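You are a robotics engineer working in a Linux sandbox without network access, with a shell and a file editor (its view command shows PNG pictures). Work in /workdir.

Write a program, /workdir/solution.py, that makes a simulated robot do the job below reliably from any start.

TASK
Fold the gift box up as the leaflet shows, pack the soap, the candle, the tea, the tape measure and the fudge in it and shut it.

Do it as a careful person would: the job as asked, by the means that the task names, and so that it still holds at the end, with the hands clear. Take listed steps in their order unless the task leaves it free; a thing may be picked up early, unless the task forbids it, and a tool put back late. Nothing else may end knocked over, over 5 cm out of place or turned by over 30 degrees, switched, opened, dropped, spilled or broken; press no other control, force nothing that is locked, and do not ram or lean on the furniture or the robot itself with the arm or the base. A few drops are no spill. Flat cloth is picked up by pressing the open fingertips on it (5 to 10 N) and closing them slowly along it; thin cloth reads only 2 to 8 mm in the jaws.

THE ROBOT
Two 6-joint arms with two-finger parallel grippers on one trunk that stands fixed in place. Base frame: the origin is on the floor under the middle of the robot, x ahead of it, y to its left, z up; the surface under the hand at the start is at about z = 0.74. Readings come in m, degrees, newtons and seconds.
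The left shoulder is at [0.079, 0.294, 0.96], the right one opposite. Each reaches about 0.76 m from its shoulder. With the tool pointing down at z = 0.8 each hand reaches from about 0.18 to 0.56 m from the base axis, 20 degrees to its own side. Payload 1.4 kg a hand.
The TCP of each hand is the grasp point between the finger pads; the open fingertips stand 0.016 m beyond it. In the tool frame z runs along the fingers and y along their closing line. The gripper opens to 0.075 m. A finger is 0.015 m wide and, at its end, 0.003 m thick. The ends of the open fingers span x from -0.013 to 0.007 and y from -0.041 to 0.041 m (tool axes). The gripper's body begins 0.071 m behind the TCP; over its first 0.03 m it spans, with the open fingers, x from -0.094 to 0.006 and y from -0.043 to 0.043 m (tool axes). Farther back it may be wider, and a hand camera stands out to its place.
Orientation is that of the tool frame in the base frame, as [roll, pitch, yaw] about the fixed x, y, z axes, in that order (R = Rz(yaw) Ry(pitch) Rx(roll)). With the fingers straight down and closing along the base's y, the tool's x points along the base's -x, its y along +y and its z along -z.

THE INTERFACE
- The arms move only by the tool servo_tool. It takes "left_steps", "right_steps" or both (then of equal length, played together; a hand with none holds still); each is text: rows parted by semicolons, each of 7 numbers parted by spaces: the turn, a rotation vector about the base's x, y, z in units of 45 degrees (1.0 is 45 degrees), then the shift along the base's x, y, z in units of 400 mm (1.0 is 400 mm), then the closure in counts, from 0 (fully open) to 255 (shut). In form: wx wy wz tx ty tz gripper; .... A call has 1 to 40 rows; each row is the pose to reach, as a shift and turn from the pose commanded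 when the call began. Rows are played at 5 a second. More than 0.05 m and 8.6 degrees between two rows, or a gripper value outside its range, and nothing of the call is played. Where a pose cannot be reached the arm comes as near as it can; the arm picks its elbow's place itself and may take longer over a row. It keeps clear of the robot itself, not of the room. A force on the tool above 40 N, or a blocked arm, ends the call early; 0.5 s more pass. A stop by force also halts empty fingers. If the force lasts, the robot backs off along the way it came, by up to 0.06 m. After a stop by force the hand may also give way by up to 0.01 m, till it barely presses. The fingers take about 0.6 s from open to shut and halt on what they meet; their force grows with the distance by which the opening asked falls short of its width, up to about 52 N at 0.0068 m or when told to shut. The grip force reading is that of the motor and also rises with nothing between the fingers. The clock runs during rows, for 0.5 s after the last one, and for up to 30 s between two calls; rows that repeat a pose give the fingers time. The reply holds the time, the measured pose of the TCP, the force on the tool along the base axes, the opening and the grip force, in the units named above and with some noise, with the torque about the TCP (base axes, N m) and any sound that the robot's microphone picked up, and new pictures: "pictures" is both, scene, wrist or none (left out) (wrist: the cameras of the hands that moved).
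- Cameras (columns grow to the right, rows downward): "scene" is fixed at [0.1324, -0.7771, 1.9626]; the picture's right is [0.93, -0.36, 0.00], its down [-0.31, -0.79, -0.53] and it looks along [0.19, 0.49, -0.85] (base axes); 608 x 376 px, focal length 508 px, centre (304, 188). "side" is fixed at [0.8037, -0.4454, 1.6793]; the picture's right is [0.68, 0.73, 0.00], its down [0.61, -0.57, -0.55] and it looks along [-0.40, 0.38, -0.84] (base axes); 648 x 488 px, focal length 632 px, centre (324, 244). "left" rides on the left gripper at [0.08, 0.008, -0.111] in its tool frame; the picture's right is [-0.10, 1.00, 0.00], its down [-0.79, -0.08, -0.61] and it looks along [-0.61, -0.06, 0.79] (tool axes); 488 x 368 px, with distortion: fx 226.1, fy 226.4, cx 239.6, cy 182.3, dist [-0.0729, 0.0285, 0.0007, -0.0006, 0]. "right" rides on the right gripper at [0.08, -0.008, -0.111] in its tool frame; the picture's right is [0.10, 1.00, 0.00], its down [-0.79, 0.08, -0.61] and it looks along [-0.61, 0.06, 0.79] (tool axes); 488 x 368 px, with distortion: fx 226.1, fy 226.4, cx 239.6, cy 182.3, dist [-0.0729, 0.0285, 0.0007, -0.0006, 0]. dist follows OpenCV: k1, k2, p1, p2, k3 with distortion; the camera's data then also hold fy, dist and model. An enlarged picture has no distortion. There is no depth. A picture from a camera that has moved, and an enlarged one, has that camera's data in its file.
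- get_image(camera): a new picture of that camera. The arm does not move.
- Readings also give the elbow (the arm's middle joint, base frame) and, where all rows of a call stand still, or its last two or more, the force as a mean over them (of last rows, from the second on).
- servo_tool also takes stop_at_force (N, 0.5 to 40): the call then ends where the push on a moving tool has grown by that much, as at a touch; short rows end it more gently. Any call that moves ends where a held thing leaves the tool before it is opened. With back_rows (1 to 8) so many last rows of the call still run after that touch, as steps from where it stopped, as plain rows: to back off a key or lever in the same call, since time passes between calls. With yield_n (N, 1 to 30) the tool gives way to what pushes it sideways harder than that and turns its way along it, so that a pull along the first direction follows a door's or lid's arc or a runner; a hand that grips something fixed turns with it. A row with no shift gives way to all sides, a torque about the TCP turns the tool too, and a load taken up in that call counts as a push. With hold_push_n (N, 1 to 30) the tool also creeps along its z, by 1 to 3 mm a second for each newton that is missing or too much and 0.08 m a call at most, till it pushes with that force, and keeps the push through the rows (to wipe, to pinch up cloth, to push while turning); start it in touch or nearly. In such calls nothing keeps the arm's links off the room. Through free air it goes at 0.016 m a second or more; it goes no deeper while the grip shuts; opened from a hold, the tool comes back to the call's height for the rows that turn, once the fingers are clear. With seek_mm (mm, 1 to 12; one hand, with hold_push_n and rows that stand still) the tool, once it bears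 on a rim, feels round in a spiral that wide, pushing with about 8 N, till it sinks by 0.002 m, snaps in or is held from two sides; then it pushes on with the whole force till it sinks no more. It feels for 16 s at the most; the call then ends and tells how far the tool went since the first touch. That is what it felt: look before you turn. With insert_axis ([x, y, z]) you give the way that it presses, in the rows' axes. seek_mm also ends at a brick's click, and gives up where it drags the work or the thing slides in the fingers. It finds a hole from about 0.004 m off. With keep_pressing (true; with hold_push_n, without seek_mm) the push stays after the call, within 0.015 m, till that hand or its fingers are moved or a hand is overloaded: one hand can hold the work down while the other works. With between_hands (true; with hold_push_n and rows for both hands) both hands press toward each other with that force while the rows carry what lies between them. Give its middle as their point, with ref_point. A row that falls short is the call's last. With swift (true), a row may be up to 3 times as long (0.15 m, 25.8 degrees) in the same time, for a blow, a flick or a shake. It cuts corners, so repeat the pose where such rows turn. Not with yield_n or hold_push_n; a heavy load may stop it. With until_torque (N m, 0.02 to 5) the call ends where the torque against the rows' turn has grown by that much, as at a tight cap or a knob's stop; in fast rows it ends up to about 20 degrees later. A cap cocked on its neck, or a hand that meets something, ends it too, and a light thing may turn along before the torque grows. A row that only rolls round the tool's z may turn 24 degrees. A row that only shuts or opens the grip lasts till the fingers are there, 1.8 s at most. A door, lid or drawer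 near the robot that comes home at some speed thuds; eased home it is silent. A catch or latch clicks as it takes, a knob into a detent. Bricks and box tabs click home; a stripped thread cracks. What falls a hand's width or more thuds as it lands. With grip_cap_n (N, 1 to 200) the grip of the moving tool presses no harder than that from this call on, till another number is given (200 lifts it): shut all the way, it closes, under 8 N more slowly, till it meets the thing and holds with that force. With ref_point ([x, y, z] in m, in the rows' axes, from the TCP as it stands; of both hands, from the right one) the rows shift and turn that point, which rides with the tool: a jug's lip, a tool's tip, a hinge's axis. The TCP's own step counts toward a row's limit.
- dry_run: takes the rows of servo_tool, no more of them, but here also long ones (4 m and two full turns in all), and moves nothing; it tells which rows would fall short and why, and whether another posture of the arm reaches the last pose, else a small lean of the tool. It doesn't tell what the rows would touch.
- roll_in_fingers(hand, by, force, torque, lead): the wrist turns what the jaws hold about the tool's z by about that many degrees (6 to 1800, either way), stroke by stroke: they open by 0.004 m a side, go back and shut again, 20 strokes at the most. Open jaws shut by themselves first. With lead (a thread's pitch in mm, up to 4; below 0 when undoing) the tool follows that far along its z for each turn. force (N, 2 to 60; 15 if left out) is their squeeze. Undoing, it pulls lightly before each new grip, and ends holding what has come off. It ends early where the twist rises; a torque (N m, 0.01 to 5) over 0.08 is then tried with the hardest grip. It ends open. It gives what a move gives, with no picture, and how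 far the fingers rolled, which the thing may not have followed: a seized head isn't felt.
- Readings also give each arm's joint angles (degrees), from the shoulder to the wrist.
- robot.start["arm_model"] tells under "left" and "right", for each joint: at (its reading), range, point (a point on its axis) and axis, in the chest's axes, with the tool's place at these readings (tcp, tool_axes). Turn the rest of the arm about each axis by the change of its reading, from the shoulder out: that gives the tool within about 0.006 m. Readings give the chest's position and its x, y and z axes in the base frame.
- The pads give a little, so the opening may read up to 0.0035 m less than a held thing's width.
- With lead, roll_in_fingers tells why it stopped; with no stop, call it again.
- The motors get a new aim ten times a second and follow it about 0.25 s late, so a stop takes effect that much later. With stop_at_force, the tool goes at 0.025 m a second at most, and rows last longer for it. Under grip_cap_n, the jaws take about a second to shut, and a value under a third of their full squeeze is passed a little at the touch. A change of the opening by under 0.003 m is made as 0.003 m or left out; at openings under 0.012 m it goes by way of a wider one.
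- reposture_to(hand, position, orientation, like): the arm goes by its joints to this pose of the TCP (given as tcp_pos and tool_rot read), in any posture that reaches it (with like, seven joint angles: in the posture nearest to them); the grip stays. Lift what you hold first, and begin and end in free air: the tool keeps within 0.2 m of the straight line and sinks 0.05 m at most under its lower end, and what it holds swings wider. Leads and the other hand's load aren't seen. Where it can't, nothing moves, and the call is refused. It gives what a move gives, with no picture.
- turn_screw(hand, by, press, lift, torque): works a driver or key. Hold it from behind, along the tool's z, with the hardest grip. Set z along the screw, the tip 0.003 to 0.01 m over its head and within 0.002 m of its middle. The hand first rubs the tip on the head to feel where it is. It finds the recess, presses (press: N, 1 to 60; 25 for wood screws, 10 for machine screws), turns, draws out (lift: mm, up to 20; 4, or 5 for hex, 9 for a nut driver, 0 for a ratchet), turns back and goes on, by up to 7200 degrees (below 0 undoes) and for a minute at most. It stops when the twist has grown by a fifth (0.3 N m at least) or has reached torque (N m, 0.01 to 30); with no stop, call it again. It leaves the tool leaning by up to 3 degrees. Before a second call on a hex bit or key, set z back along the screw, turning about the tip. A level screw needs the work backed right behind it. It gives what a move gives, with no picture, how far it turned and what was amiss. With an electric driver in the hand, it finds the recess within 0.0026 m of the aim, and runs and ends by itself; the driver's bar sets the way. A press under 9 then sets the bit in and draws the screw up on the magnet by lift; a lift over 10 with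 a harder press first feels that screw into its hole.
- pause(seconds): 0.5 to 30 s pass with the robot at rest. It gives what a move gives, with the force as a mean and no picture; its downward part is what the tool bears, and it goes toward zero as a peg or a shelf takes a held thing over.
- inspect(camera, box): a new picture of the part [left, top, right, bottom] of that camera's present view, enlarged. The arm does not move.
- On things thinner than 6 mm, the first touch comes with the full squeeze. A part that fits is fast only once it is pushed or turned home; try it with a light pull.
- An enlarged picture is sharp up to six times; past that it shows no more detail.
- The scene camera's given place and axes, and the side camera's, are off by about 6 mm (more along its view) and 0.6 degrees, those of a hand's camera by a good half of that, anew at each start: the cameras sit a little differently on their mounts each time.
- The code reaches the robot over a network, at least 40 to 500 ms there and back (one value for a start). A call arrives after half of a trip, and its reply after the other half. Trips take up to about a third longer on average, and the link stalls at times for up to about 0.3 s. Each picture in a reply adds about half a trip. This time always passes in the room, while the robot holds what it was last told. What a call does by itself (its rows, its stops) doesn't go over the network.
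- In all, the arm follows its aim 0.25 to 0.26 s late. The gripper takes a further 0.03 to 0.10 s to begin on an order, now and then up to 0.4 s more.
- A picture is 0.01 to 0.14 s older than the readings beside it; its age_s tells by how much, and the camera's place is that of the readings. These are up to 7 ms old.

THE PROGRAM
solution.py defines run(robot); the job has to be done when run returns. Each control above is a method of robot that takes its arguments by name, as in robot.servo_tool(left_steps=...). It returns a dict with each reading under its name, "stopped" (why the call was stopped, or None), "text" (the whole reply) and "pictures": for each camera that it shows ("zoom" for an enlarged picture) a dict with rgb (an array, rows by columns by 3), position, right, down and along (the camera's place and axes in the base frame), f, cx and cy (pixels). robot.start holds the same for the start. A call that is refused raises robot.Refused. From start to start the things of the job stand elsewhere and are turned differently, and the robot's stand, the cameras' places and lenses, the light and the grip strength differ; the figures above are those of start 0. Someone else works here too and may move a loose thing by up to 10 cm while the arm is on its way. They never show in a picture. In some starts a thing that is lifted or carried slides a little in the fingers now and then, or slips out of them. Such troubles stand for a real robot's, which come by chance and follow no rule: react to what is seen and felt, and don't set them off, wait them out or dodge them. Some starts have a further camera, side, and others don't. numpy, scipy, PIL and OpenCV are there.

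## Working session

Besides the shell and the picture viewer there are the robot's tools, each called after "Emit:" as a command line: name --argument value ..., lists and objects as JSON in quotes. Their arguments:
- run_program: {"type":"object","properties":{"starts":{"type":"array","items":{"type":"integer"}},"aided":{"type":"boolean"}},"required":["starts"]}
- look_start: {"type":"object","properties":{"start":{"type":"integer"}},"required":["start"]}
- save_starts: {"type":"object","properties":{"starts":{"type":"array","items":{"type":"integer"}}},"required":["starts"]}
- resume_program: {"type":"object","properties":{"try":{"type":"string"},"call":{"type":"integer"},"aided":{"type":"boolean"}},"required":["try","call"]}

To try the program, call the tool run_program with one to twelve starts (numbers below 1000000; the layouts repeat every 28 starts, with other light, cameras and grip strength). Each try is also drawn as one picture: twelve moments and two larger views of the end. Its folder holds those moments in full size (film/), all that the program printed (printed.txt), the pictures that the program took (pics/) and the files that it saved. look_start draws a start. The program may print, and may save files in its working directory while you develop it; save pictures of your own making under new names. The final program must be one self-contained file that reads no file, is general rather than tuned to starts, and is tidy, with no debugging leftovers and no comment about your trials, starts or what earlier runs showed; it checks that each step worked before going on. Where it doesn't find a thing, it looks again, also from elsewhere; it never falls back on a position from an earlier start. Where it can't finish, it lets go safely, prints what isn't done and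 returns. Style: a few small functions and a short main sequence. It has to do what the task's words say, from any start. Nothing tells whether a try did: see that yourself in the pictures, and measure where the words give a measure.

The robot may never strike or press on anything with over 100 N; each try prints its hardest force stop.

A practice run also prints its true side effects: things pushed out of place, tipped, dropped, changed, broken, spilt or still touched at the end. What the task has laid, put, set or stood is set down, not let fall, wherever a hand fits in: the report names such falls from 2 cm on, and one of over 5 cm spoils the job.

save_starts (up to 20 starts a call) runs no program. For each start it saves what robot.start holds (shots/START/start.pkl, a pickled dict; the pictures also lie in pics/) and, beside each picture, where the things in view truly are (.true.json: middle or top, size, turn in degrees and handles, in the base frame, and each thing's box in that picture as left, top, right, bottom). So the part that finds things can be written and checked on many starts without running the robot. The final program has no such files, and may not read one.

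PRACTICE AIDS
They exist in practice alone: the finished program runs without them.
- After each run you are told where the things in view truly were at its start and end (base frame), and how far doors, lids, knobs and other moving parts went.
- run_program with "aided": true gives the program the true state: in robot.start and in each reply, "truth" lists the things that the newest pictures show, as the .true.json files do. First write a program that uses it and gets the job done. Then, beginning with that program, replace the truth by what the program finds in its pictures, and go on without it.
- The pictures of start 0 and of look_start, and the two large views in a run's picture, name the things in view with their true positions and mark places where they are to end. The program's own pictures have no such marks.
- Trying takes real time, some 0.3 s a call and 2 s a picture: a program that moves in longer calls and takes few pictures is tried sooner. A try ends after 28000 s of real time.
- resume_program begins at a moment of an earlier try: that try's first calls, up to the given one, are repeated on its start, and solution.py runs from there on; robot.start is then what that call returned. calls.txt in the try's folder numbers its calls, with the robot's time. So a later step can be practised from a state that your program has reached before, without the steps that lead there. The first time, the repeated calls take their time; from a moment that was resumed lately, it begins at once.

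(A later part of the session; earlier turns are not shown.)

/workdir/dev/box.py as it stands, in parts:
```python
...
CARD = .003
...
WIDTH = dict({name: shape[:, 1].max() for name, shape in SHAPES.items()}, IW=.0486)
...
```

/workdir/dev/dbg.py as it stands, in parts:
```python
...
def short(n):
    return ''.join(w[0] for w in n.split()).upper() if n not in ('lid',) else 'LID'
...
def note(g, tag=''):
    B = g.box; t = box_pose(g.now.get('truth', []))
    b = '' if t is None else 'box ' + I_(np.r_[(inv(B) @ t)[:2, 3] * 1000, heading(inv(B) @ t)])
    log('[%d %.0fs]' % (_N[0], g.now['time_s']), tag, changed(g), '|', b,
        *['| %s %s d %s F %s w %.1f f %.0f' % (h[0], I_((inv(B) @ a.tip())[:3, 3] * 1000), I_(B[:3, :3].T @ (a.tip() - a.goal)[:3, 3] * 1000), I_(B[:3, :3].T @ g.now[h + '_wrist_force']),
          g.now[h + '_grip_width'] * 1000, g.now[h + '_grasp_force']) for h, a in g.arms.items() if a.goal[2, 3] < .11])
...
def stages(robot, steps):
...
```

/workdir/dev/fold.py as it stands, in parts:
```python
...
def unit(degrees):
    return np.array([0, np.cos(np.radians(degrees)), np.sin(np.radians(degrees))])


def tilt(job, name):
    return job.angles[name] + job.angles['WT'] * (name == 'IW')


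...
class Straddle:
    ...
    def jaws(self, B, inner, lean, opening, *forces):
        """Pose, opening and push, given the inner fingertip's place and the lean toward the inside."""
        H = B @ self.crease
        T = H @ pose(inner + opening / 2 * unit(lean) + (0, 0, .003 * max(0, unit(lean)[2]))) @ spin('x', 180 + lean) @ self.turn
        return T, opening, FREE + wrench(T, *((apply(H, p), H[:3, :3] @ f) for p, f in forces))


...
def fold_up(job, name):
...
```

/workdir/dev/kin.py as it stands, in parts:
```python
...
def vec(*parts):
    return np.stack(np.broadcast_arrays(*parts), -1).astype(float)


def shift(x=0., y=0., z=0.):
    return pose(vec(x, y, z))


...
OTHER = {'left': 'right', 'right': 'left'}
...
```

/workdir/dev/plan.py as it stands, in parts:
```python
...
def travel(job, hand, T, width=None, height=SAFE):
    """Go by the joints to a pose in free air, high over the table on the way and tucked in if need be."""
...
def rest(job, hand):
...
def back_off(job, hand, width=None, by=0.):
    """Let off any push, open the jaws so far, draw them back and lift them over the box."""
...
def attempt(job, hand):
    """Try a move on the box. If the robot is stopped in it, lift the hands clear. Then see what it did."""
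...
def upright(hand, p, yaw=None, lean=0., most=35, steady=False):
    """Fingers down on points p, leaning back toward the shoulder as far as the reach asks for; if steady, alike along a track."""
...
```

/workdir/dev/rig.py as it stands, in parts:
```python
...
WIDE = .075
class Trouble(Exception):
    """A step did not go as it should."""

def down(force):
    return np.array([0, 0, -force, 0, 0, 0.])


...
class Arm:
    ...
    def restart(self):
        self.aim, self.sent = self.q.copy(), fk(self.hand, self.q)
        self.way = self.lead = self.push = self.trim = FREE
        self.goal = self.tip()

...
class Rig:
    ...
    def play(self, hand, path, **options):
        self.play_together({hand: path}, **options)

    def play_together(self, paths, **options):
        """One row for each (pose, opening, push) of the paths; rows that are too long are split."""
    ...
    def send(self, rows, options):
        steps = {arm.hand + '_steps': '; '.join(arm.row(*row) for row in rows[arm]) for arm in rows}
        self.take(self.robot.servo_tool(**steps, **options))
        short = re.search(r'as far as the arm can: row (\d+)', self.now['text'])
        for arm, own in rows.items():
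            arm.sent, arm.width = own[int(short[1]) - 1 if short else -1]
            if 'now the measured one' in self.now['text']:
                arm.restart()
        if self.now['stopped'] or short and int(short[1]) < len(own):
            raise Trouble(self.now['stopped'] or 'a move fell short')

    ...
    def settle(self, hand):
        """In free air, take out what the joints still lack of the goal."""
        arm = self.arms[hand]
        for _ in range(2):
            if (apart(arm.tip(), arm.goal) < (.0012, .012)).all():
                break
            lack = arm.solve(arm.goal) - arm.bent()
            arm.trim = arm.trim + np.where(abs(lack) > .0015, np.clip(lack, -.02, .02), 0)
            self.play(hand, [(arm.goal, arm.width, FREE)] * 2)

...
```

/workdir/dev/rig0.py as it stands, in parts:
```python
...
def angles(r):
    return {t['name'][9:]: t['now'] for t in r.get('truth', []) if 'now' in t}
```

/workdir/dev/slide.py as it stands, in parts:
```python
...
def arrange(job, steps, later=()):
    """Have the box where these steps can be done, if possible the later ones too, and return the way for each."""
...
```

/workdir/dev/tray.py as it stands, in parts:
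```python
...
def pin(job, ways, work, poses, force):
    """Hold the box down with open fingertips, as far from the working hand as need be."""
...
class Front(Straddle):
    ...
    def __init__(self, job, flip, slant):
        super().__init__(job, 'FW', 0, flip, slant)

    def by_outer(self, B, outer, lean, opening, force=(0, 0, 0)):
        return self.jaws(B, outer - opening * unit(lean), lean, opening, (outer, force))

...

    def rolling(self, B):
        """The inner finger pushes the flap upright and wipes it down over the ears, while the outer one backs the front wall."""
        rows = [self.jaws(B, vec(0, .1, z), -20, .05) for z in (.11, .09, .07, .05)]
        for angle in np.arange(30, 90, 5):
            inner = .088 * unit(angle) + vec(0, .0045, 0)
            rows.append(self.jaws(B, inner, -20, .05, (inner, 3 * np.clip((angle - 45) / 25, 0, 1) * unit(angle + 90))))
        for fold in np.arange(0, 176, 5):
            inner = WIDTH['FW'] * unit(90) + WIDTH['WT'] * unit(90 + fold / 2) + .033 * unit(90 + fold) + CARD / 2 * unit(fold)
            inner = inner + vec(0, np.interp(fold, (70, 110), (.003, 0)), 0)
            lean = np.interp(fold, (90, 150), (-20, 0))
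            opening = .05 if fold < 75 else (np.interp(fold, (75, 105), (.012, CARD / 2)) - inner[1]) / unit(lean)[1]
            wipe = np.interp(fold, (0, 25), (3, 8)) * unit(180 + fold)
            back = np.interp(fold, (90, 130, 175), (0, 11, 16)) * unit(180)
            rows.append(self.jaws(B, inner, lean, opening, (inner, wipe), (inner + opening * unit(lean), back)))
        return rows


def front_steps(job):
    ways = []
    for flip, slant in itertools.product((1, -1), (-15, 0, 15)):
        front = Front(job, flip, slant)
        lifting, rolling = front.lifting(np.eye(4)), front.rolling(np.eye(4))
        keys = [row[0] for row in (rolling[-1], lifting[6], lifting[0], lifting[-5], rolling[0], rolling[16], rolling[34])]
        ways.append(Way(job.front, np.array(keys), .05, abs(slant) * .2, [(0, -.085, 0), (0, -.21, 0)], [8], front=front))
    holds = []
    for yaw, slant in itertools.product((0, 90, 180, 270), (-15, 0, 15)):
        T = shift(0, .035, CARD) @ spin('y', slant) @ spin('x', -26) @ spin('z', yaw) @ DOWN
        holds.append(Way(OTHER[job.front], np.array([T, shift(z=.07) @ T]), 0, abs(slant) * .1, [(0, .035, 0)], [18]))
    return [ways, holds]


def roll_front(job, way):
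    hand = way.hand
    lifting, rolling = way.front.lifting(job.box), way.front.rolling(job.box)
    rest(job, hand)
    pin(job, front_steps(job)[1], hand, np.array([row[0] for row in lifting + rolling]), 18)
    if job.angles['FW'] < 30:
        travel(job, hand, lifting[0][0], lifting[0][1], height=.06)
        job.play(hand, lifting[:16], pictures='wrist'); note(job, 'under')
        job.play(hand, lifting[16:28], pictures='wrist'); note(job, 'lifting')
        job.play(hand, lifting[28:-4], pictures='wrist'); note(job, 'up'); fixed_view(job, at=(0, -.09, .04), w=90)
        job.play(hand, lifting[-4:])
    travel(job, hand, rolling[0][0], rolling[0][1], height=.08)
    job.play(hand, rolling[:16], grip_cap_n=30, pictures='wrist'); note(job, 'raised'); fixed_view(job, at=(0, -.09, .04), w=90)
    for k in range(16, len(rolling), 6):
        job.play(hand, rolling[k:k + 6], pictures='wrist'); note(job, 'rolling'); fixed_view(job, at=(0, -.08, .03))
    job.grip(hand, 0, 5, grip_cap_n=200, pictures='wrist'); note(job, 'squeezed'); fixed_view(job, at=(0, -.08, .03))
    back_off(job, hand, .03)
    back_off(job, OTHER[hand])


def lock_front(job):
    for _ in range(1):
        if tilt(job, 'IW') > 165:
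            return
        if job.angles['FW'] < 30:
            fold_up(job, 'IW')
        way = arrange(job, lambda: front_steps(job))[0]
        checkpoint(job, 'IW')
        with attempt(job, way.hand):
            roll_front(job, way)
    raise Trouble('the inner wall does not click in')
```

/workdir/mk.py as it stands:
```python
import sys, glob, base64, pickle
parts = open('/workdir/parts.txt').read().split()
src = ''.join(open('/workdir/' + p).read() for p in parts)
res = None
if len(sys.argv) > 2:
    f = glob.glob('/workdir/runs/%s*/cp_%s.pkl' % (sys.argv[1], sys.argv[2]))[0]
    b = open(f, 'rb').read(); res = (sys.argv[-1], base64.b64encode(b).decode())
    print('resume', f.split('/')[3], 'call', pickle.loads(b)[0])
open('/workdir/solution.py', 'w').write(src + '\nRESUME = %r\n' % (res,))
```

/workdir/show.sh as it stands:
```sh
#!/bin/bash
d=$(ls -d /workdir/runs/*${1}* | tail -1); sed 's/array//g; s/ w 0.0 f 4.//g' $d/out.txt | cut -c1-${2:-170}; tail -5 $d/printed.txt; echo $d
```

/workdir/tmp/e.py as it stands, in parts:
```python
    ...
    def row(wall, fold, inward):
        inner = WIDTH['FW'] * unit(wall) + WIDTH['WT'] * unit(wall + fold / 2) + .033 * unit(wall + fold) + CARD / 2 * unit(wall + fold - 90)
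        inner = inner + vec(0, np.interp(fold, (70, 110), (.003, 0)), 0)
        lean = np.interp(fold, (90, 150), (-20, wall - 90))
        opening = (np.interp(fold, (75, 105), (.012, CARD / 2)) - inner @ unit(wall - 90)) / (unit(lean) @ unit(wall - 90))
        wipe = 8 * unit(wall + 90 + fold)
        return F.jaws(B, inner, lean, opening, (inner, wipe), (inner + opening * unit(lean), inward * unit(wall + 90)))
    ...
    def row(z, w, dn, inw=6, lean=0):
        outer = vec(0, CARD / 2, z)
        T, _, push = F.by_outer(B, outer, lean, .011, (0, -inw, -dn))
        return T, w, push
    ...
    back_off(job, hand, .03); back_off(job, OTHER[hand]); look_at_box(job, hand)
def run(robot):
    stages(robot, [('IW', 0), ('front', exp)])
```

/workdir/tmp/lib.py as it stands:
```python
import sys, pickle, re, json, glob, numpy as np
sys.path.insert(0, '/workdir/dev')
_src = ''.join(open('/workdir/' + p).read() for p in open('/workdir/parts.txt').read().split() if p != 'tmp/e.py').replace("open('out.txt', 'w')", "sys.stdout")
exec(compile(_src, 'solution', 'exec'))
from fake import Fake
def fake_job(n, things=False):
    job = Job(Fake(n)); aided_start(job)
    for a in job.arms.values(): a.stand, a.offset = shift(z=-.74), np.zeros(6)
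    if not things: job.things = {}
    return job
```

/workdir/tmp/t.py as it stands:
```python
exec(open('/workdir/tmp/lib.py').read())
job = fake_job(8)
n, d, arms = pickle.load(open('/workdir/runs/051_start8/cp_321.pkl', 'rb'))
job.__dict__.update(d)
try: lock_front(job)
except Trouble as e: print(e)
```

Emit:
resume_program --try "runs/051_start8" --call 321 --aided true

```text
start 8: the program ran to its end; ended at 839 s after 15 calls; force stops 0; side effects: gift box is still touched; gift box front is still touched; gift box inner is still touched; picture: runs/054_start8/film.png
truly, at the start (base frame, m): gift box middle [0.424, 0.001, 0.741], turned -173.0 degrees; soap middle [0.319, 0.248, 0.75], turned 177.0 degrees; gift box inside top [0.424, -0.001, 0.743], turned -173.0 degrees; candle middle [0.412, 0.268, 0.75], turned 73.0 degrees; tea middle [0.542, 0.242, 0.75], turned -84.0 degrees; tape measure middle [0.35, -0.38, 0.749], turned 42.0 degrees; fudge middle [0.391, -0.501, 0.75], turned 57.0 degrees; gift box right lid wing middle [0.353, -0.241, 0.741], turned to 0.0 degrees (shut 90.0, open 0.0); gift box right back ear middle [0.329, -0.128, 0.741], turned to 0.0 degrees (shut 90.0, open 0.0); gift box lid middle [0.453, -0.224, 0.741], turned to 0.0 degrees (shut 90.0, open 0.0); gift box back wall middle [0.439, -0.114, 0.741], turned to -0.0 degrees (shut 90.0, open 0.0); gift box right side middle [0.313, -0.013, 0.741], turned to 0.0 degrees (shut 90.0, open 0.0); gift box lid flap middle [0.467, -0.33, 0.741], turned to 0.0 degrees (shut 90.0, open 0.0); gift box left lid wing middle [0.554, -0.214, 0.741], turned to 0.0 degrees (shut 90.0, open 0.0); gift box left back ear middle [0.549, -0.099, 0.741], turned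 to 0.0 degrees (shut 90.0, open 0.0); gift box left side middle [0.534, 0.016, 0.741], turned to 0.0 degrees (shut 90.0, open 0.0)
truly, at the end (base frame, m): gift box middle [0.388, 0.035, 0.741], turned -167.0 degrees; soap middle [0.402, 0.567, 0.75], turned -150.0 degrees; gift box inside top [0.388, 0.033, 0.743], turned -167.0 degrees; candle middle [0.313, 0.562, 0.75], turned 29.0 degrees; tape measure middle [0.47, -0.558, 0.749], turned -31.0 degrees; fudge middle [0.391, -0.501, 0.75], turned 57.0 degrees; gift box wall top middle [0.367, 0.122, 0.791], turned to 91.1 degrees (shut 90.0, open 0.0); gift box front wall middle [0.367, 0.125, 0.766], turned to 88.4 degrees (shut 90.0, open 0.0); gift box inner wall middle [0.371, 0.107, 0.77], turned to 60.3 degrees (shut 90.0, open 0.0); gift box left front ear middle [0.424, 0.134, 0.766], turned to 89.5 degrees (shut 90.0, open 0.0); gift box right front ear middle [0.312, 0.108, 0.766], turned to 89.5 degrees (shut 90.0, open 0.0); gift box back wall middle [0.414, -0.078, 0.742], turned to 0.1 degrees (shut 90.0, open 0.0); gift box right back ear middle [0.35, -0.068, 0.766], turned to 82.3 degrees (shut 90.0, open 0.0); gift box left back ear middle [0.466, -0.041, 0.766], turned to 82.1 degrees (shut 90.0, open 0.0); gift box right side middle [0.303, 0.015, 0.766], turned to 89.2 degrees (shut 90.0, open 0.0); gift box left side middle [0.472, 0.054, 0.766], turned to 89.2 degrees (shut 90.0, open 0.0)
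truly, parts that move: gift box right lid wing turns from 90 (shut) to 0 (open) degrees: 0 at the start, 0 to 0 on the way, 0 at the end; gift box right back ear turns from 90 (shut) to 0 (open) degrees: 0 at the start, 0 to 82.4 on the way, 82.3 at the end; gift box lid turns from 90 (shut) to 0 (open) degrees: 0 at the start, -0.1 to 0 on the way, -0.1 at the end; gift box back wall turns from 90 (shut) to 0 (open) degrees: -0 at the start, -0 to 0.1 on the way, 0.1 at the end; gift box right side turns from 90 (shut) to 0 (open) degrees: 0 at the start, 0 to 90.2 on the way, 89.2 at the end; gift box lid flap turns from 90 (shut) to 0 (open) degrees: 0 at the start, 0 to 0 on the way, 0 at the end; gift box left lid wing turns from 90 (shut) to 0 (open) degrees: 0 at the start, 0 to 0 on the way, 0 at the end; gift box left back ear turns from 90 (shut) to 0 (open) degrees: 0 at the start, 0 to 82.2 on the way, 82.1 at the end
```

```bash
cd /workdir; ./show.sh "" 190 | sed 's/| r .*//' | head -120
```

```text
[321 794s] pin at [(0, 0.035, 0)]: [4.82  0.049] IW=1.0 LBE=82.2 LFE=85.2 LS=84.0 RBE=82.4 RFE=82.4 RS=81.2 WT=4.9 | box 0,0,0 | l -6,-145,90 d 2,-2,2 F 0,-1,-2 w 74.9 f 0
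[330 827s] rolling FW=92.3 IW=14.9 LFE=108.1 LS=82.6 RFE=103.9 WT=53.3 | box 0,0,0 | l 0,-80,57 d 0,5,-6 F 3,-2,5 w 49.6 f 0 
CHECKPOINT half 330
[331 829s] [84 80 -2] FW=90.7 IW=16.1 LFE=100.5 LS=83.4 RFE=103.2 RS=82.7 WT=61.5 | box 0,0,0 | l 0,-80,52 d 0,5,-7 F -1,2,7 w 47.0 f 1 
[332 831s] [80 95 -2] FW=80.8 IW=17.2 LFE=89.0 LS=89.7 RFE=91.4 RS=90.1 WT=90.2 | box 0,0,0 | l -0,-87,41 d -0,-3,-11 F 1,1,7 w 44.2 f 2 
[333 833s] [ 80 110   0]  | box 0,0,0 | l -0,-84,42 d -0,-3,-3 F 2,-1,9 w 39.0 f 2 
[334 835s] [ 80 125   3] FW=81.5 IW=22.9 RFE=90.6 WT=88.3 | box 0,0,0 | l -0,-82,41 d -0,-0,4 F 0,-1,11 w 36.2 f 1 
[335 837s] [ 80 140   5] FW=83.2 IW=45.3 RFE=89.6 WT=78.8 | box 0,0,0 | l -1,-81,37 d -1,1,8 F 0,-1,10 w 31.0 f 5 
  NOTE 336 stopped in row 5 (left hand): the held thing left the tool; the commanded pose is now the measured one
TROUBLE stopped in row 5 (left hand): the held thing left the tool; the commanded pose is now the measured one
[336 839s]  FW=88.4 IW=60.5 RS=89.2 WT=91.0 | box 0,0,0 | l 2,-82,27 d 0,0,0 F 0,2,1 w 23.0 f 2 
/workdir/runs/054_start8
```

```bash
cd /workdir; python3 - <<'EOF'
s = open('dev/rig.py').read()
s = s.replace('''def down(force):''', '''class Slipped(Trouble):
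    """What lay between the jaws has left them."""


def down(force):''')
s = s.replace('''            raise Trouble(self.now['stopped'] or 'a move fell short')''', '''            raise (Slipped if 'left the tool' in self.now['text'] else Trouble)(self.now['stopped'] or 'a move fell short')''')
open('dev/rig.py', 'w').write(s)
s = open('dev/tray.py').read()
i, j = s.index("    def rolling(self, B):"), s.index("def front_steps")
s = s[:i] + '''    def raising(self, B):
        """The back of the inner finger pushes the flap upright."""
        rows = [self.jaws(B, vec(0, .1, z), -20, .05) for z in (.11, .09, .07, .05)]
        for angle in np.arange(30, 90, 5):
            inner = .088 * unit(angle) + vec(0, .0045, 0)
            rows.append(self.jaws(B, inner, -20, .05, (inner, 3 * np.clip((angle - 45) / 25, 0, 1) * unit(angle + 90))))
        return rows

    def wiping(self, B, wall, fold, inward):
        """The inner finger wipes the inner wall down, while the outer one backs the front wall."""
        inner = WIDTH['FW'] * unit(wall) + WIDTH['WT'] * unit(wall + fold / 2) + .033 * unit(wall + fold) + CARD / 2 * unit(wall + fold - 90)
        inner = inner + vec(0, np.interp(fold, (70, 110), (.003, 0)), 0)
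        lean = np.interp(fold, (90, 150), (-20, wall - 90))
        opening = (np.interp(fold, (75, 105), (.012, CARD / 2)) - inner @ unit(wall - 90)) / (unit(lean) @ unit(wall - 90))
        opening = .05 if fold < 75 else opening
        wipe = np.interp(fold, (0, 25), (3, 8)) * unit(wall + 90 + fold)
        return self.jaws(B, inner, lean, opening, (inner, wipe), (inner + opening * unit(lean), inward * unit(wall + 90)))

    def rolling(self, B):
        """Midway the front wall has to lean out, or it stands between the sides and these keep the ears too high."""
        keys = np.array([(90, 0, 0), (90, 22, 0), (90, 44, 0), (90, 65, 0), (84, 80, -2), (80, 95, -2), (80, 110, 0),
                         (80, 125, 3), (80, 140, 5), (80, 155, 7), (82, 170, 9), (88, 180, 11)])
        return [self.wiping(B, *key) for a, b in zip(keys, keys[1:]) for key in np.linspace(a, b, 5)[1:]]

    def seating(self, B):
        return [(T, 0, push) for z in (.018, .015, .012, .012, .012, .012) for T, _, push in [self.by_outer(B, vec(0, CARD / 2, z), 0, .011, (0, -4, -8))]]


''' + s[j:]
s = s.replace('''        lifting, rolling = front.lifting(np.eye(4)), front.rolling(np.eye(4))
        keys = [row[0] for row in (rolling[-1], lifting[6], lifting[0], lifting[-5], rolling[0], rolling[16], rolling[34])]''', '''        lifting, raising, rolling = (part(np.eye(4)) for part in (front.lifting, front.raising, front.rolling))
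        keys = [row[0] for row in (rolling[-1], lifting[6], lifting[0], lifting[-5], raising[0], raising[-1], rolling[20])]''')
i = s.index("def roll_front")
s = s[:i] + '''def roll_front(job, way):
    hand = way.hand
    lifting, raising, rolling, seating = (part(job.box) for part in (way.front.lifting, way.front.raising, way.front.rolling, way.front.seating))
    rest(job, hand)
    pin(job, front_steps(job)[1], hand, np.array([row[0] for row in lifting + rolling]), 18)
    if job.angles['FW'] < 30:
        travel(job, hand, lifting[0][0], lifting[0][1], height=.06)
        job.play(hand, lifting)
    travel(job, hand, raising[0][0], raising[0][1], height=.08)
    job.play(hand, raising + rolling[:12], grip_cap_n=14)
    for k in range(12, len(rolling), 4):
        with contextlib.suppress(Slipped):
            job.play(hand, rolling[k:k + 4] + [rolling[k + 3]], pictures='wrist')
        note(job, 'rolling')
    for cap in (14, 30):
        with contextlib.suppress(Slipped):
            job.play(hand, seating, grip_cap_n=cap, pictures='wrist')
        note(job, 'seating')
    back_off(job, hand, .03)
    back_off(job, OTHER[hand])


def lock_front(job):
    for _ in range(3):
        if job.angles['FW'] < 30:
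            fold_up(job, 'IW')
        way = arrange(job, lambda: front_steps(job))[0]
        with attempt(job, way.hand):
            roll_front(job, way)
        if tilt(job, 'IW') > 165:
            return
    raise Trouble('the inner wall does not click in')
'''
open('dev/tray.py', 'w').write(s)
open('tmp/e.py', 'w').write('''def run(robot):
    stages(robot, [('start', aided_start), ('clear', clear_table), ('LS', lambda j: fold_up(j,'LS')), ('RS', lambda j: fold_up(j,'RS')), ('ears', fold_ears),
      ('IW', lambda j: fold_up(j,'IW')), ('front', lock_front), ('LF', lambda j: fold_up(j,'LF')), ('RLW', lambda j: fold_up(j,'RLW')), ('LLW', lambda j: fold_up(j,'LLW'))])
''')
EOF
python3 mk.py 051 321 IW
```

```text
resume 051_start8 call 321
```

Emit:
resume_program --try "runs/051_start8" --call 321 --aided true

```text
start 8: the program ran to its end; ended at 962 s after 66 calls; force stops 0; side effects: none; picture: runs/055_start8/film.png
truly, at the start (base frame, m): gift box middle [0.424, 0.001, 0.741], turned -173.0 degrees; soap middle [0.319, 0.248, 0.75], turned 177.0 degrees; gift box inside top [0.424, -0.001, 0.743], turned -173.0 degrees; candle middle [0.412, 0.268, 0.75], turned 73.0 degrees; tea middle [0.542, 0.242, 0.75], turned -84.0 degrees; tape measure middle [0.35, -0.38, 0.749], turned 42.0 degrees; fudge middle [0.391, -0.501, 0.75], turned 57.0 degrees; gift box right lid wing middle [0.353, -0.241, 0.741], turned to 0.0 degrees (shut 90.0, open 0.0); gift box right back ear middle [0.329, -0.128, 0.741], turned to 0.0 degrees (shut 90.0, open 0.0); gift box lid middle [0.453, -0.224, 0.741], turned to 0.0 degrees (shut 90.0, open 0.0); gift box back wall middle [0.439, -0.114, 0.741], turned to -0.0 degrees (shut 90.0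, open 0.0); gift box right side middle [0.313, -0.013, 0.741], turned to 0.0 degrees (shut 90.0, open 0.0); gift box lid flap middle [0.467, -0.33, 0.741], turned to 0.0 degrees (shut 90.0, open 0.0); gift box left lid wing middle [0.554, -0.214, 0.741], turned to 0.0 degrees (shut 90.0, open 0.0); gift box left back ear middle [0.549, -0.099, 0.741], turned to 0.0 degrees (shut 90.0, open 0.0); gift box left side middle [0.534, 0.016, 0.741], turned to 0.0 degrees (shut 90.0, open 0.0)
truly, at the end (base frame, m): gift box middle [0.412, -0.065, 0.742], turned -164.0 degrees; soap middle [0.402, 0.567, 0.75], turned -150.0 degrees; gift box inside top [0.413, -0.067, 0.743], turned -164.0 degrees; candle middle [0.313, 0.562, 0.75], turned 29.0 degrees; tape measure middle [0.47, -0.558, 0.749], turned -31.0 degrees; fudge middle [0.391, -0.501, 0.75], turned 57.0 degrees; gift box inner wall middle [0.374, 0.069, 0.787], turned to 19.1 degrees (shut 90.0, open 0.0); gift box wall top middle [0.374, 0.069, 0.76], turned to 54.9 degrees (shut 90.0, open 0.0); gift box front wall middle [0.381, 0.046, 0.749], turned to 17.6 degrees (shut 90.0, open 0.0); gift box left front ear middle [0.445, 0.04, 0.769], turned to 82.9 degrees (shut 90.0, open 0.0); gift box right front ear middle [0.327, 0.008, 0.77], turned to 80.0 degrees (shut 90.0, open 0.0); gift box left side middle [0.498, -0.041, 0.766], turned to 84.3 degrees (shut 90.0, open 0.0); gift box right side middle [0.326, -0.09, 0.766], turned to 81.1 degrees (shut 90.0, open 0.0); gift box left back ear middle [0.497, -0.137, 0.769], turned to 81.8 degrees (shut 90.0, open 0.0); gift box right back ear middle [0.377, -0.171, 0.77], turned to 82.0 degrees (shut 90.0, open 0.0); gift box back wall middle [0.444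, -0.177, 0.742], turned to -0.1 degrees (shut 90.0, open 0.0)
truly, parts that move: gift box right lid wing turns from 90 (shut) to 0 (open) degrees: 0 at the start, 0 to 0 on the way, 0 at the end; gift box right back ear turns from 90 (shut) to 0 (open) degrees: 0 at the start, 0 to 82.4 on the way, 82 at the end; gift box lid turns from 90 (shut) to 0 (open) degrees: 0 at the start, -0.1 to 0 on the way, -0.1 at the end; gift box back wall turns from 90 (shut) to 0 (open) degrees: -0 at the start, -1.6 to 0.1 on the way, -0.1 at the end; gift box right side turns from 90 (shut) to 0 (open) degrees: 0 at the start, 0 to 90.3 on the way, 81.1 at the end; gift box lid flap turns from 90 (shut) to 0 (open) degrees: 0 at the start, 0 to 0 on the way, 0 at the end; gift box left lid wing turns from 90 (shut) to 0 (open) degrees: 0 at the start, 0 to 0 on the way, 0 at the end; gift box left back ear turns from 90 (shut) to 0 (open) degrees: 0 at the start, 0 to 82.2 on the way, 81.8 at the end
```

```bash
cd /workdir; ./show.sh "" 150 | sed 's/| r .*| r//' | head -120
```

```text
[322 799s] pin at [(0, 0.035, 0)]: [5.264 0.059]  | box 0,0,0
[332 834s] rolling FW=90.2 IW=16.6 LBE=82.1 LFE=99.4 LS=84.1 RBE=82.3 RFE=102.7 RS=83.4 WT=63.9 | box 0,0,0 | l -0,-81,50 d -0,5,-8 F -2,1,7 w 47.7 f 
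[333 836s] rolling FW=81.1 IW=17.8 LFE=89.0 LS=89.4 RFE=91.9 RS=89.9 WT=89.1 | box 0,0,0 | l -1,-86,41 d -1,-2,-11 F 3,1,6 w 42.6 f 1 | r 5,37,-2 d 5,
[334 838s] rolling WT=90.4 | box 0,0,0 | l -0,-84,41 d -0,-3,-4 F 2,0,8 w 40.0 f 2 | r 5,37,-2 d 5,2,-5 F -1,-1,20
[335 840s] rolling FW=81.8 IW=24.6 RFE=91.2 WT=87.6 | box 0,0,0 | l -1,-82,40 d -1,-1,3 F 1,-3,10 w 37.1 f 1 | r 5,37,-2 d 5,2,-5 F -2,-0,20
  NOTE 336 stopped in row 5 (left hand): the held thing left the tool; the commanded pose is now the measured one
[336 842s] rolling FW=83.6 IW=46.4 RFE=89.3 WT=78.8 | box 1,-0,0 | l 1,-82,39 d 0,0,0 F 0,-0,1 w 30.1 f 6 | r 3,37,3 d 3,2,-0 F 0,2,6
  NOTE 337 stopped in row 5 (left hand): the held thing left the tool; the commanded pose is now the measured one
[337 844s] rolling FW=88.5 IW=53.6 WT=96.2 | box 1,-0,0 | l -2,-82,26 d 0,0,0 F -0,-0,2 w 24.0 f 2 | r 3,36,4 d 3,1,1 F 1,1,1
[338 846s] rolling IW=63.6 | box 0,0,0 | l -2,-84,25 d -2,4,5 F 2,-2,6 w 18.2 f 10 | r 3,36,4 d 3,1,1 F -0,0,1
[339 848s] rolling  | box 0,0,0 | l -3,-82,25 d -3,7,8 F 2,-4,4 w 18.6 f 10 | r 3,36,4 d 3,1,1 F -1,0,1
[340 850s] seating  | box 0,0,0 | l -2,-82,23 d -2,6,9 F -1,-4,17 w 18.9 f 12 | r 3,36,4 d 3,1,1 F -0,1,0
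[341 852s] seating IW=66.8 WT=93.4 | box 0,0,0 | l -2,-82,23 d -2,6,9 F -3,-4,18 w 18.2 f 30 | r 3,36,4 d 3,1,1 F 0,0,-0
[344 858s] look FW=60.3 IW=38.8 LFE=85.1 LS=84.5 RFE=83.0 RS=81.3 WT=60.1 | box 0,2,0 | l -1,-88,70 d -1,0,-0 F 0,1,-1 w 30.7 f 0 | r -47,-4,141 d -47
[345 863s] pin at [(0, 0.035, 0)]: [5.264 0.071] FW=50.0 IW=37.5 WT=55.6 | box 0,0,0 | r -47,-7,141 d -47,-40,71 F 1,-0,-1
[352 880s] rolling BW=-1.6 FW=37.3 IW=43.4 LFE=81.4 LS=86.4 RFE=81.4 RS=86.4 WT=74.4 | box 0,0,0 | l -11,-86,56 d -11,-0,-3 F -5,-3,14 w 46.4 f 0 | r 
[353 882s] rolling BW=-0.2 FW=4.7 IW=40.3 LFE=80.4 LS=84.4 RFE=80.0 RS=81.3 WT=62.3 | box 5,11,1 | l -2,-108,28 d -2,-24,-24 F 2,-2,2 w 43.5 f 0 | r -
[354 883s] rolling FW=17.2 IW=37.3 LS=87.4 WT=55.2 | box 3,16,1 | l 0,-106,24 d 0,-24,-20 F 2,-2,2 w 40.6 f 0 | r -6,32,15 d -6,-3,12 F 0,0,1
[355 885s] rolling FW=18.4 LS=84.8 | box 2,23,1 | l 1,-99,17 d 1,-18,-20 F 1,-2,0 w 34.6 f 0 | r -6,32,15 d -6,-3,12 F -0,0,1
[356 887s] rolling FW=17.6 | box 1,30,0 | l -2,-95,15 d -2,-12,-15 F 2,-2,1 w 29.8 f 1 | r -6,32,15 d -6,-3,12 F 0,-0,1
[357 888s] rolling FW=19.2 | box -0,35,0 | l -4,-91,13 d -4,-6,-11 F 0,-0,0 w 23.7 f 0 | r -5,32,14 d -5,-3,11 F 0,-0,1
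  NOTE 358 stopped in row 5 (left hand): the held thing left the tool; the commanded pose is now the measured one
[358 891s] rolling FW=25.5 IW=21.4 WT=54.3 | box 1,40,0 | l -3,-89,18 d 0,0,0 F -0,1,1 w 15.4 f 5 | r -5,32,14 d -5,-3,11 F -1,-1,0
[359 892s] rolling FW=35.6 IW=14.8 WT=47.6 | box -1,55,1 | l -5,-71,25 d -5,18,8 F 2,-3,3 w 11.5 f 11 | r -5,32,14 d -5,-3,11 F 0,1,-0
[360 894s] seating FW=22.5 WT=64.8 | box -1,55,1 | l -6,-75,16 d -6,12,3 F -2,-3,11 w 12.5 f 16 | r -5,32,14 d -5,-3,11 F 0,-0,0
[361 896s] seating FW=21.3 IW=12.4 WT=68.0 | box -1,55,1 | l -6,-76,15 d -6,12,1 F -2,-4,13 w 12.2 f 31 | r -5,32,14 d -5,-3,11 F -0,0,-0
[364 903s] look FW=17.7 IW=20.0 WT=54.9 | box 2,51,2 | l -3,-87,70 d -3,1,-0 F -0,-1,-1 w 30.1 f 0 | r -57,-9,150 d -57,-44,80 F -1,-0,-1
[365 907s] pin at [(0, 0.035, 0)]: [5.264 0.071]  | box 0,0,0 | r -61,-58,151 d -59,-42,81 F -1,0,-1
[375 939s] rolling FW=15.2 IW=28.7 WT=56.8 | box -1,23,0 | l 2,-98,35 d 2,-12,-24 F -0,-1,1 w 47.4 f 0 | r 13,26,30 d 13,-9,27 F 1,0,1
[376 940s] rolling FW=17.7 WT=55.2 | box -1,23,0 | l -1,-105,23 d -1,-21,-29 F 1,-1,1 w 44.2 f 0 | r 13,26,30 d 13,-9,27 F -0,-1,1
[377 942s] rolling  | box -1,23,0 | l -1,-105,17 d -1,-24,-27 F 1,-2,1 w 39.7 f 0 | r 14,27,29 d 14,-8,26 F 0,-0,0
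[378 944s] rolling FW=18.6 LFE=83.0 | box -1,25,0 | l -1,-98,16 d -1,-16,-21 F 2,-2,-0 w 35.8 f 0 | r 14,27,29 d 14,-8,26 F 0,1,-0
[379 947s] rolling FW=19.4 | box -0,29,0 | l -1,-94,13 d -1,-11,-16 F 2,-2,1 w 29.8 f 0 | r 14,27,29 d 14,-8,26 F 0,-0,0
[380 948s] rolling FW=20.5 | box -1,35,0 | l -2,-90,13 d -2,-5,-11 F -1,-1,1 w 23.7 f 0 | r 14,27,29 d 14,-8,26 F -0,0,-0
[381 950s] rolling FW=29.4 IW=19.0 WT=53.2 | box -2,39,0 | l -4,-86,19 d -4,2,-1 F 1,-2,2 w 16.3 f 4 | r 14,27,29 d 14,-8,26 F -0,0,0
[382 952s] rolling FW=42.2 IW=11.3 WT=43.2 | box -3,52,0 | l -3,-70,27 d -3,19,9 F 2,-3,3 w 10.9 f 8 | r 14,27,29 d 14,-8,26 F -0,-1,1
[383 954s] seating FW=32.9 IW=12.4 WT=55.6 | box -3,52,0 | l -4,-74,21 d -4,14,7 F -0,-5,13 w 12.5 f 16 | r 15,27,29 d 15,-8,26 F 0,-0,0
[384 956s] seating FW=31.1 IW=10.8 WT=59.2 | box -3,53,0 | l -4,-74,20 d -4,14,7 F -2,-4,13 w 12.2 f 28 | r 15,27,28 d 15,-8,25 F 1,-1,0
[387 962s] look FW=17.6 IW=19.1 WT=54.9 | box -1,50,1 | l -1,-86,71 d -1,2,1 F 0,-0,-1 w 29.8 f 0 | r -56,-4,150 d -56,-39,80 F -0,-0,-1
TROUBLE the inner wall does not click in
[387 962s]   | box 0,0,0 | l -3,-136,71 d -1,2,1 F 0,-0,-1 w 29.8 f 0 | r -56,-53,150 d -57,-38,80 F -0,-0,-1
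/workdir/runs/055_start8
```

```bash
cd /workdir; python3 - <<'EOF'
s = open('dev/rig.py').read()
s = s.replace('''        for arm, own in rows.items():
            arm.sent, arm.width = own[int(short[1]) - 1 if short else -1]
            if 'now the measured one' in self.now['text']:
                arm.restart()
''', '''        for arm, own in rows.items():
            arm.sent, arm.width = own[int(short[1]) - 1 if short else -1]
        if 'now the measured one' in self.now['text']:
            for arm in self.arms.values():
                arm.restart()
''')
open('dev/rig.py', 'w').write(s)
s = open('dev/tray.py').read()
i, j = s.index("    def raising(self, B):"), s.index("def front_steps")
s = s[:i] + '''    def wiping(self, B, wall, fold, press, inward):
        """The inner finger wipes the inner wall down, while the outer one backs the front wall."""
        out, along = unit(wall - 90), np.interp(fold, (110, 150), (.037, .043))
        inner = WIDTH['FW'] * unit(wall) + WIDTH['WT'] * unit(wall + fold / 2) + along * unit(wall + fold) + CARD / 2 * unit(wall + fold - 90)
        inner = inner + vec(0, np.interp(fold, (70, 110), (.003, 0)), 0)
        lean = np.interp(fold, (90, 150), (-20, -5))
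        opening = .055 if fold < 75 or wall < 78 else (np.interp(fold, (75, 105), (.012, CARD / 2)) - inner @ out) / (unit(lean) @ out)
        wipe = press * (unit(wall + 90 + fold) + np.interp(fold, (110, 125), (0, .6)) * unit(wall + fold))
        return self.jaws(B, inner, lean, opening, (inner, wipe), (inner + opening * unit(lean), -inward * out))

    def rolling(self, B):
        """Midway the front wall has to lean out, or it stands between the sides and these keep the ears too high."""
        keys = [(90, 22, 8, 0), (90, 44, 8, 0), (90, 65, 8, 0), (84, 80, 8, -2), (80, 95, 8, -2), (80, 110, 8, 0),
                (80, 125, 8, 3), (82, 140, 8, 6), (85, 150, 8, 9), (87, 160, 7, 10)]
        keys = [key for key in keys if key[1] > self.fold]
        if self.fold < 85:
            keys = [(wall, self.fold, press, 0) for wall, press in zip(np.linspace(self.wall - 18, 90, 4), (0, 0, 2, 3))] + keys
            rows = [self.wiping(B, *keys[0])]
        else:
            rows = [self.by_outer(B, .032 * unit(wall) + CARD / 2 * unit(wall - 90), -30, WIDE, force * unit(wall + 90))
                    for wall, force in np.linspace((self.wall - 15, 0), (80, 7), 10)]
            keys = keys[:1] + keys
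        rows = [(shift(z=z) @ rows[0][0], *rows[0][1:]) for z in (.06, .04, .02)] + rows
        return rows + [self.wiping(B, *key) for a, b in zip(keys, keys[1:]) for key in np.linspace(a, b, 5)[1:]]

    def seating(self, B, downward):
        T, _, push = self.by_outer(B, vec(0, CARD / 2, .009), 0, .011, (0, -4, -downward))
        return [(T, 0, push)] * 6


''' + s[j:]
s = s.replace('''        super().__init__(job, 'FW', 0, flip, slant)
''', '''        super().__init__(job, 'FW', 0, flip, slant)
        self.wall, self.fold = (job.angles['FW'], min(tilt(job, 'IW'), 130)) if job.angles['FW'] > 30 else (48, 10)
''')
s = s.replace('''        lifting, raising, rolling = (part(np.eye(4)) for part in (front.lifting, front.raising, front.rolling))
        keys = [row[0] for row in (rolling[-1], lifting[6], lifting[0], lifting[-5], raising[0], raising[-1], rolling[20])]''', '''        rows = front.rolling(np.eye(4))[::-1] + front.lifting(np.eye(4)) * (job.angles['FW'] <= 30)
        keys = [row[0] for row in rows[::6]]''')
i, j = s.index("def roll_front"), s.index("def lock_front")
s = s[:i] + '''def roll_front(job, way):
    hand, other = way.hand, job.arms[OTHER[way.hand]]
    lifting, rolling = way.front.lifting(job.box), way.front.rolling(job.box)
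    rest(job, hand)
    pin(job, front_steps(job)[1], hand, np.array([row[0] for row in lifting + rolling]), 18)
    pinned = (other.goal, other.width, other.push)
    if job.angles['FW'] <= 30:
        travel(job, hand, lifting[0][0], lifting[0][1], height=.06)
        job.play(hand, lifting)
    travel(job, hand, rolling[0][0], rolling[0][1], height=.08)
    job.play(hand, rolling[:-24], grip_cap_n=14)
    parts = [(rolling[k:][:4] + [rolling[k + 3]], 14) for k in range(-24, 0, 4)]
    for rows, cap in parts + [(way.front.seating(job.box, downward), cap) for downward, cap in ((0, 30), (0, 200), (-8, 200), (15, 200), (15, 20))]:
        with contextlib.suppress(Slipped):
            job.play_together({hand: rows, other.hand: [pinned] * len(rows)}, grip_cap_n=cap, pictures='wrist')
        note(job, 'rolling')
    back_off(job, hand, .03)
    back_off(job, other.hand)


''' + s[j:]
s = s.replace("if job.angles['FW'] < 30:\n            fold_up", "if job.angles['FW'] <= 30:\n            fold_up").replace("for _ in range(3):\n        if job.angles['FW']", "for _ in range(2):\n        if job.angles['FW']")
open('dev/tray.py', 'w').write(s)
EOF
python3 mk.py 051 321 IW; cd /tmp/fk; python3 /workdir/tmp/t.py | cut -c1-110
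```

```text
resume 051_start8 call 321
[0 4s] pin at [(0, 0.035, 0)]: [1.755 0.042]  | 
[0 39s] rolling  |  | l 9,-109,26 d 9,-26,-26 F 0,1,-0 w 60.0 f 0 | r 69,79,-66 d 69,44,-69 F 1,1,-1 w 60.0 f 
[0 43s] rolling  |  | l 10,-105,20 d 10,-26,-24 F 0,1,-0 w 60.0 f 0 | r 69,79,-66 d 69,44,-69 F 1,1,-1 w 60.0 
[0 46s] rolling  |  | l 0,-74,17 d 0,4,-18 F 0,1,-0 w 60.0 f 0 | r 69,79,-66 d 69,44,-69 F 1,1,-1 w 60.0 f 0
[0 50s] rolling  |  | l -2,-69,8 d -2,10,-17 F 0,1,-0 w 60.0 f 0 | r 69,79,-66 d 69,44,-69 F 1,1,-1 w 60.0 f 0
[0 54s] rolling  |  | l -5,-59,3 d -5,20,-14 F 0,1,-0 w 60.0 f 0 | r 69,79,-66 d 69,44,-69 F 1,1,-1 w 60.0 f 0
[0 57s] rolling  |  | l -3,-66,-4 d -3,16,-16 F 0,1,-0 w 60.0 f 0 | r 69,79,-66 d 69,44,-69 F 1,1,-1 w 60.0 f 
[0 61s] rolling  |  | l -8,-61,11 d -8,27,1 F 0,1,-0 w 3.0 f 0 | r 69,79,-66 d 69,44,-69 F 1,1,-1 w 3.0 f 0
[0 65s] rolling  |  | l -8,-61,11 d -8,27,1 F 0,1,-0 w 3.0 f 0 | r 69,79,-66 d 69,44,-69 F 1,1,-1 w 3.0 f 0
[0 69s] rolling  |  | l -11,-55,28 d -11,33,17 F 0,1,-0 w 3.0 f 0 | r 69,79,-66 d 69,44,-69 F 1,1,-1 w 3.0 f 0
[0 74s] rolling  |  | l -2,-74,-19 d -2,13,-29 F 0,1,-0 w 3.0 f 0 | r 69,79,-66 d 69,44,-69 F 1,1,-1 w 3.0 f 0
[0 78s] rolling  |  | l -2,-74,-19 d -2,13,-29 F 0,1,-0 w 3.0 f 0 | r 69,79,-66 d 69,44,-69 F 1,1,-1 w 3.0 f 0
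[0 84s] look  |  | l -6,-83,83 d -6,5,13 F 0,1,-0 w 30.0 f 0 | r -5,29,87 d -5,-6,17 F 1,1,-1 w 3.0 f 0
[0 88s] pin at [(0, 0.035, 0)]: [5.264 0.066]  |  | r -5,29,87 d -5,-6,17 F 1,1,-1 w 3.0 f 0
[0 123s] rolling  |  | l 9,-109,26 d 9,-26,-26 F 0,1,-0 w 60.0 f 0 | r 38,76,-69 d 38,41,-72 F 1,1,-1 w 60.0 f
[0 127s] rolling  |  | l 10,-105,20 d 10,-26,-24 F 0,1,-0 w 60.0 f 0 | r 38,76,-69 d 38,41,-72 F 1,1,-1 w 60.0
[0 130s] rolling  |  | l 0,-74,17 d 0,4,-18 F 0,1,-0 w 60.0 f 0 | r 38,76,-69 d 38,41,-72 F 1,1,-1 w 60.0 f 0
[0 134s] rolling  |  | l -2,-69,8 d -2,10,-17 F 0,1,-0 w 60.0 f 0 | r 38,76,-69 d 38,41,-72 F 1,1,-1 w 60.0 f 
[0 137s] rolling  |  | l -5,-59,3 d -5,20,-14 F 0,1,-0 w 60.0 f 0 | r 38,76,-69 d 38,41,-72 F 1,1,-1 w 60.0 f 
[0 141s] rolling  |  | l -3,-66,-4 d -3,16,-16 F 0,1,-0 w 60.0 f 0 | r 38,76,-69 d 38,41,-72 F 1,1,-1 w 60.0 f
[0 145s] rolling  |  | l -8,-61,11 d -8,27,1 F 0,1,-0 w 3.0 f 0 | r 38,76,-69 d 38,41,-72 F 1,1,-1 w 3.0 f 0
[0 149s] rolling  |  | l -8,-61,11 d -8,27,1 F 0,1,-0 w 3.0 f 0 | r 38,76,-69 d 38,41,-72 F 1,1,-1 w 3.0 f 0
[0 153s] rolling  |  | l -11,-55,28 d -11,33,17 F 0,1,-0 w 3.0 f 0 | r 38,76,-69 d 38,41,-72 F 1,1,-1 w 3.0 f 
[0 157s] rolling  |  | l -2,-74,-19 d -2,13,-29 F 0,1,-0 w 3.0 f 0 | r 38,76,-69 d 38,41,-72 F 1,1,-1 w 3.0 f 
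[0 161s] rolling  |  | l -2,-74,-19 d -2,13,-29 F 0,1,-0 w 3.0 f 0 | r 38,76,-69 d 38,41,-72 F 1,1,-1 w 3.0 f 
[0 168s] look  |  | l -6,-83,83 d -6,5,13 F 0,1,-0 w 30.0 f 0 | r -7,33,88 d -7,-2,18 F 1,1,-1 w 3.0 f 0
the inner wall does not click in
```

Emit:
resume_program --try "runs/051_start8" --call 321 --aided true

```text
start 8: the program ran to its end; ended at 1231 s after 184 calls; force stops 2, the hardest at 40 N; side effects: none; picture: runs/056_start8/film.png
truly, at the start (base frame, m): gift box middle [0.424, 0.001, 0.741], turned -173.0 degrees; soap middle [0.319, 0.248, 0.75], turned 177.0 degrees; gift box inside top [0.424, -0.001, 0.743], turned -173.0 degrees; candle middle [0.412, 0.268, 0.75], turned 73.0 degrees; tea middle [0.542, 0.242, 0.75], turned -84.0 degrees; tape measure middle [0.35, -0.38, 0.749], turned 42.0 degrees; fudge middle [0.391, -0.501, 0.75], turned 57.0 degrees; gift box right lid wing middle [0.353, -0.241, 0.741], turned to 0.0 degrees (shut 90.0, open 0.0); gift box right back ear middle [0.329, -0.128, 0.741], turned to 0.0 degrees (shut 90.0, open 0.0); gift box lid middle [0.453, -0.224, 0.741], turned to 0.0 degrees (shut 90.0, open 0.0); gift box back wall middle [0.439, -0.114, 0.741], turned to -0.0 degrees (shut 90.0, open 0.0); gift box right side middle [0.313, -0.013, 0.741], turned to 0.0 degrees (shut 90.0, open 0.0); gift box lid flap middle [0.467, -0.33, 0.741], turned to 0.0 degrees (shut 90.0, open 0.0); gift box left lid wing middle [0.554, -0.214, 0.741], turned to 0.0 degrees (shut 90.0, open 0.0); gift box left back ear middle [0.549, -0.099, 0.741], turned to 0.0 degrees (shut 90.0, open 0.0); gift box left side middle [0.534, 0.016, 0.741], turned to 0.0 degrees (shut 90.0,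 open 0.0)
truly, at the end (base frame, m): gift box middle [0.386, 0.035, 0.741], turned -166.0 degrees; soap middle [0.402, 0.567, 0.75], turned -150.0 degrees; gift box inside top [0.387, 0.033, 0.743], turned -166.0 degrees; candle middle [0.313, 0.562, 0.75], turned 29.0 degrees; tape measure middle [0.47, -0.558, 0.749], turned -31.0 degrees; fudge middle [0.391, -0.501, 0.75], turned 57.0 degrees; gift box right lid wing middle [0.342, -0.213, 0.745], turned to 9.8 degrees (shut 90.0, open 0.0); gift box lid middle [0.439, -0.186, 0.741], turned to -0.0 degrees (shut 90.0, open 0.0); gift box lid flap middle [0.46, -0.271, 0.762], turned to 88.1 degrees (shut 90.0, open 0.0); gift box right back ear middle [0.35, -0.069, 0.767], turned to 82.0 degrees (shut 90.0, open 0.0); gift box back wall middle [0.413, -0.078, 0.741], turned to 0.0 degrees (shut 90.0, open 0.0); gift box left lid wing middle [0.538, -0.166, 0.742], turned to 0.5 degrees (shut 90.0, open 0.0); gift box left back ear middle [0.466, -0.041, 0.767], turned to 81.7 degrees (shut 90.0, open 0.0); gift box right side middle [0.302, 0.015, 0.766], turned to 88.6 degrees (shut 90.0, open 0.0); gift box left side middle [0.471, 0.055, 0.766], turned to 88.6 degrees (shut 90.0, open 0.0); gift box right front ear middle [0.309, 0.107, 0.767], turned to 89.6 degrees (shut 90.0, open 0.0)
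truly, parts that move: gift box right lid wing turns from 90 (shut) to 0 (open) degrees: 0 at the start, 0 to 33.9 on the way, 9.8 at the end; gift box right back ear turns from 90 (shut) to 0 (open) degrees: 0 at the start, 0 to 82.4 on the way, 82 at the end; gift box lid turns from 90 (shut) to 0 (open) degrees: 0 at the start, -0.1 to 0.1 on the way, -0 at the end; gift box back wall turns from 90 (shut) to 0 (open) degrees: -0 at the start, -0.1 to 0.1 on the way, 0 at the end; gift box right side turns from 90 (shut) to 0 (open) degrees: 0 at the start, 0 to 90.2 on the way, 88.6 at the end; gift box lid flap turns from 90 (shut) to 0 (open) degrees: 0 at the start, 0 to 162.2 on the way, 88.1 at the end; gift box left lid wing turns from 90 (shut) to 0 (open) degrees: 0 at the start, 0 to 0.5 on the way, 0.5 at the end; gift box left back ear turns from 90 (shut) to 0 (open) degrees: 0 at the start, 0 to 82.2 on the way, 81.7 at the end
```

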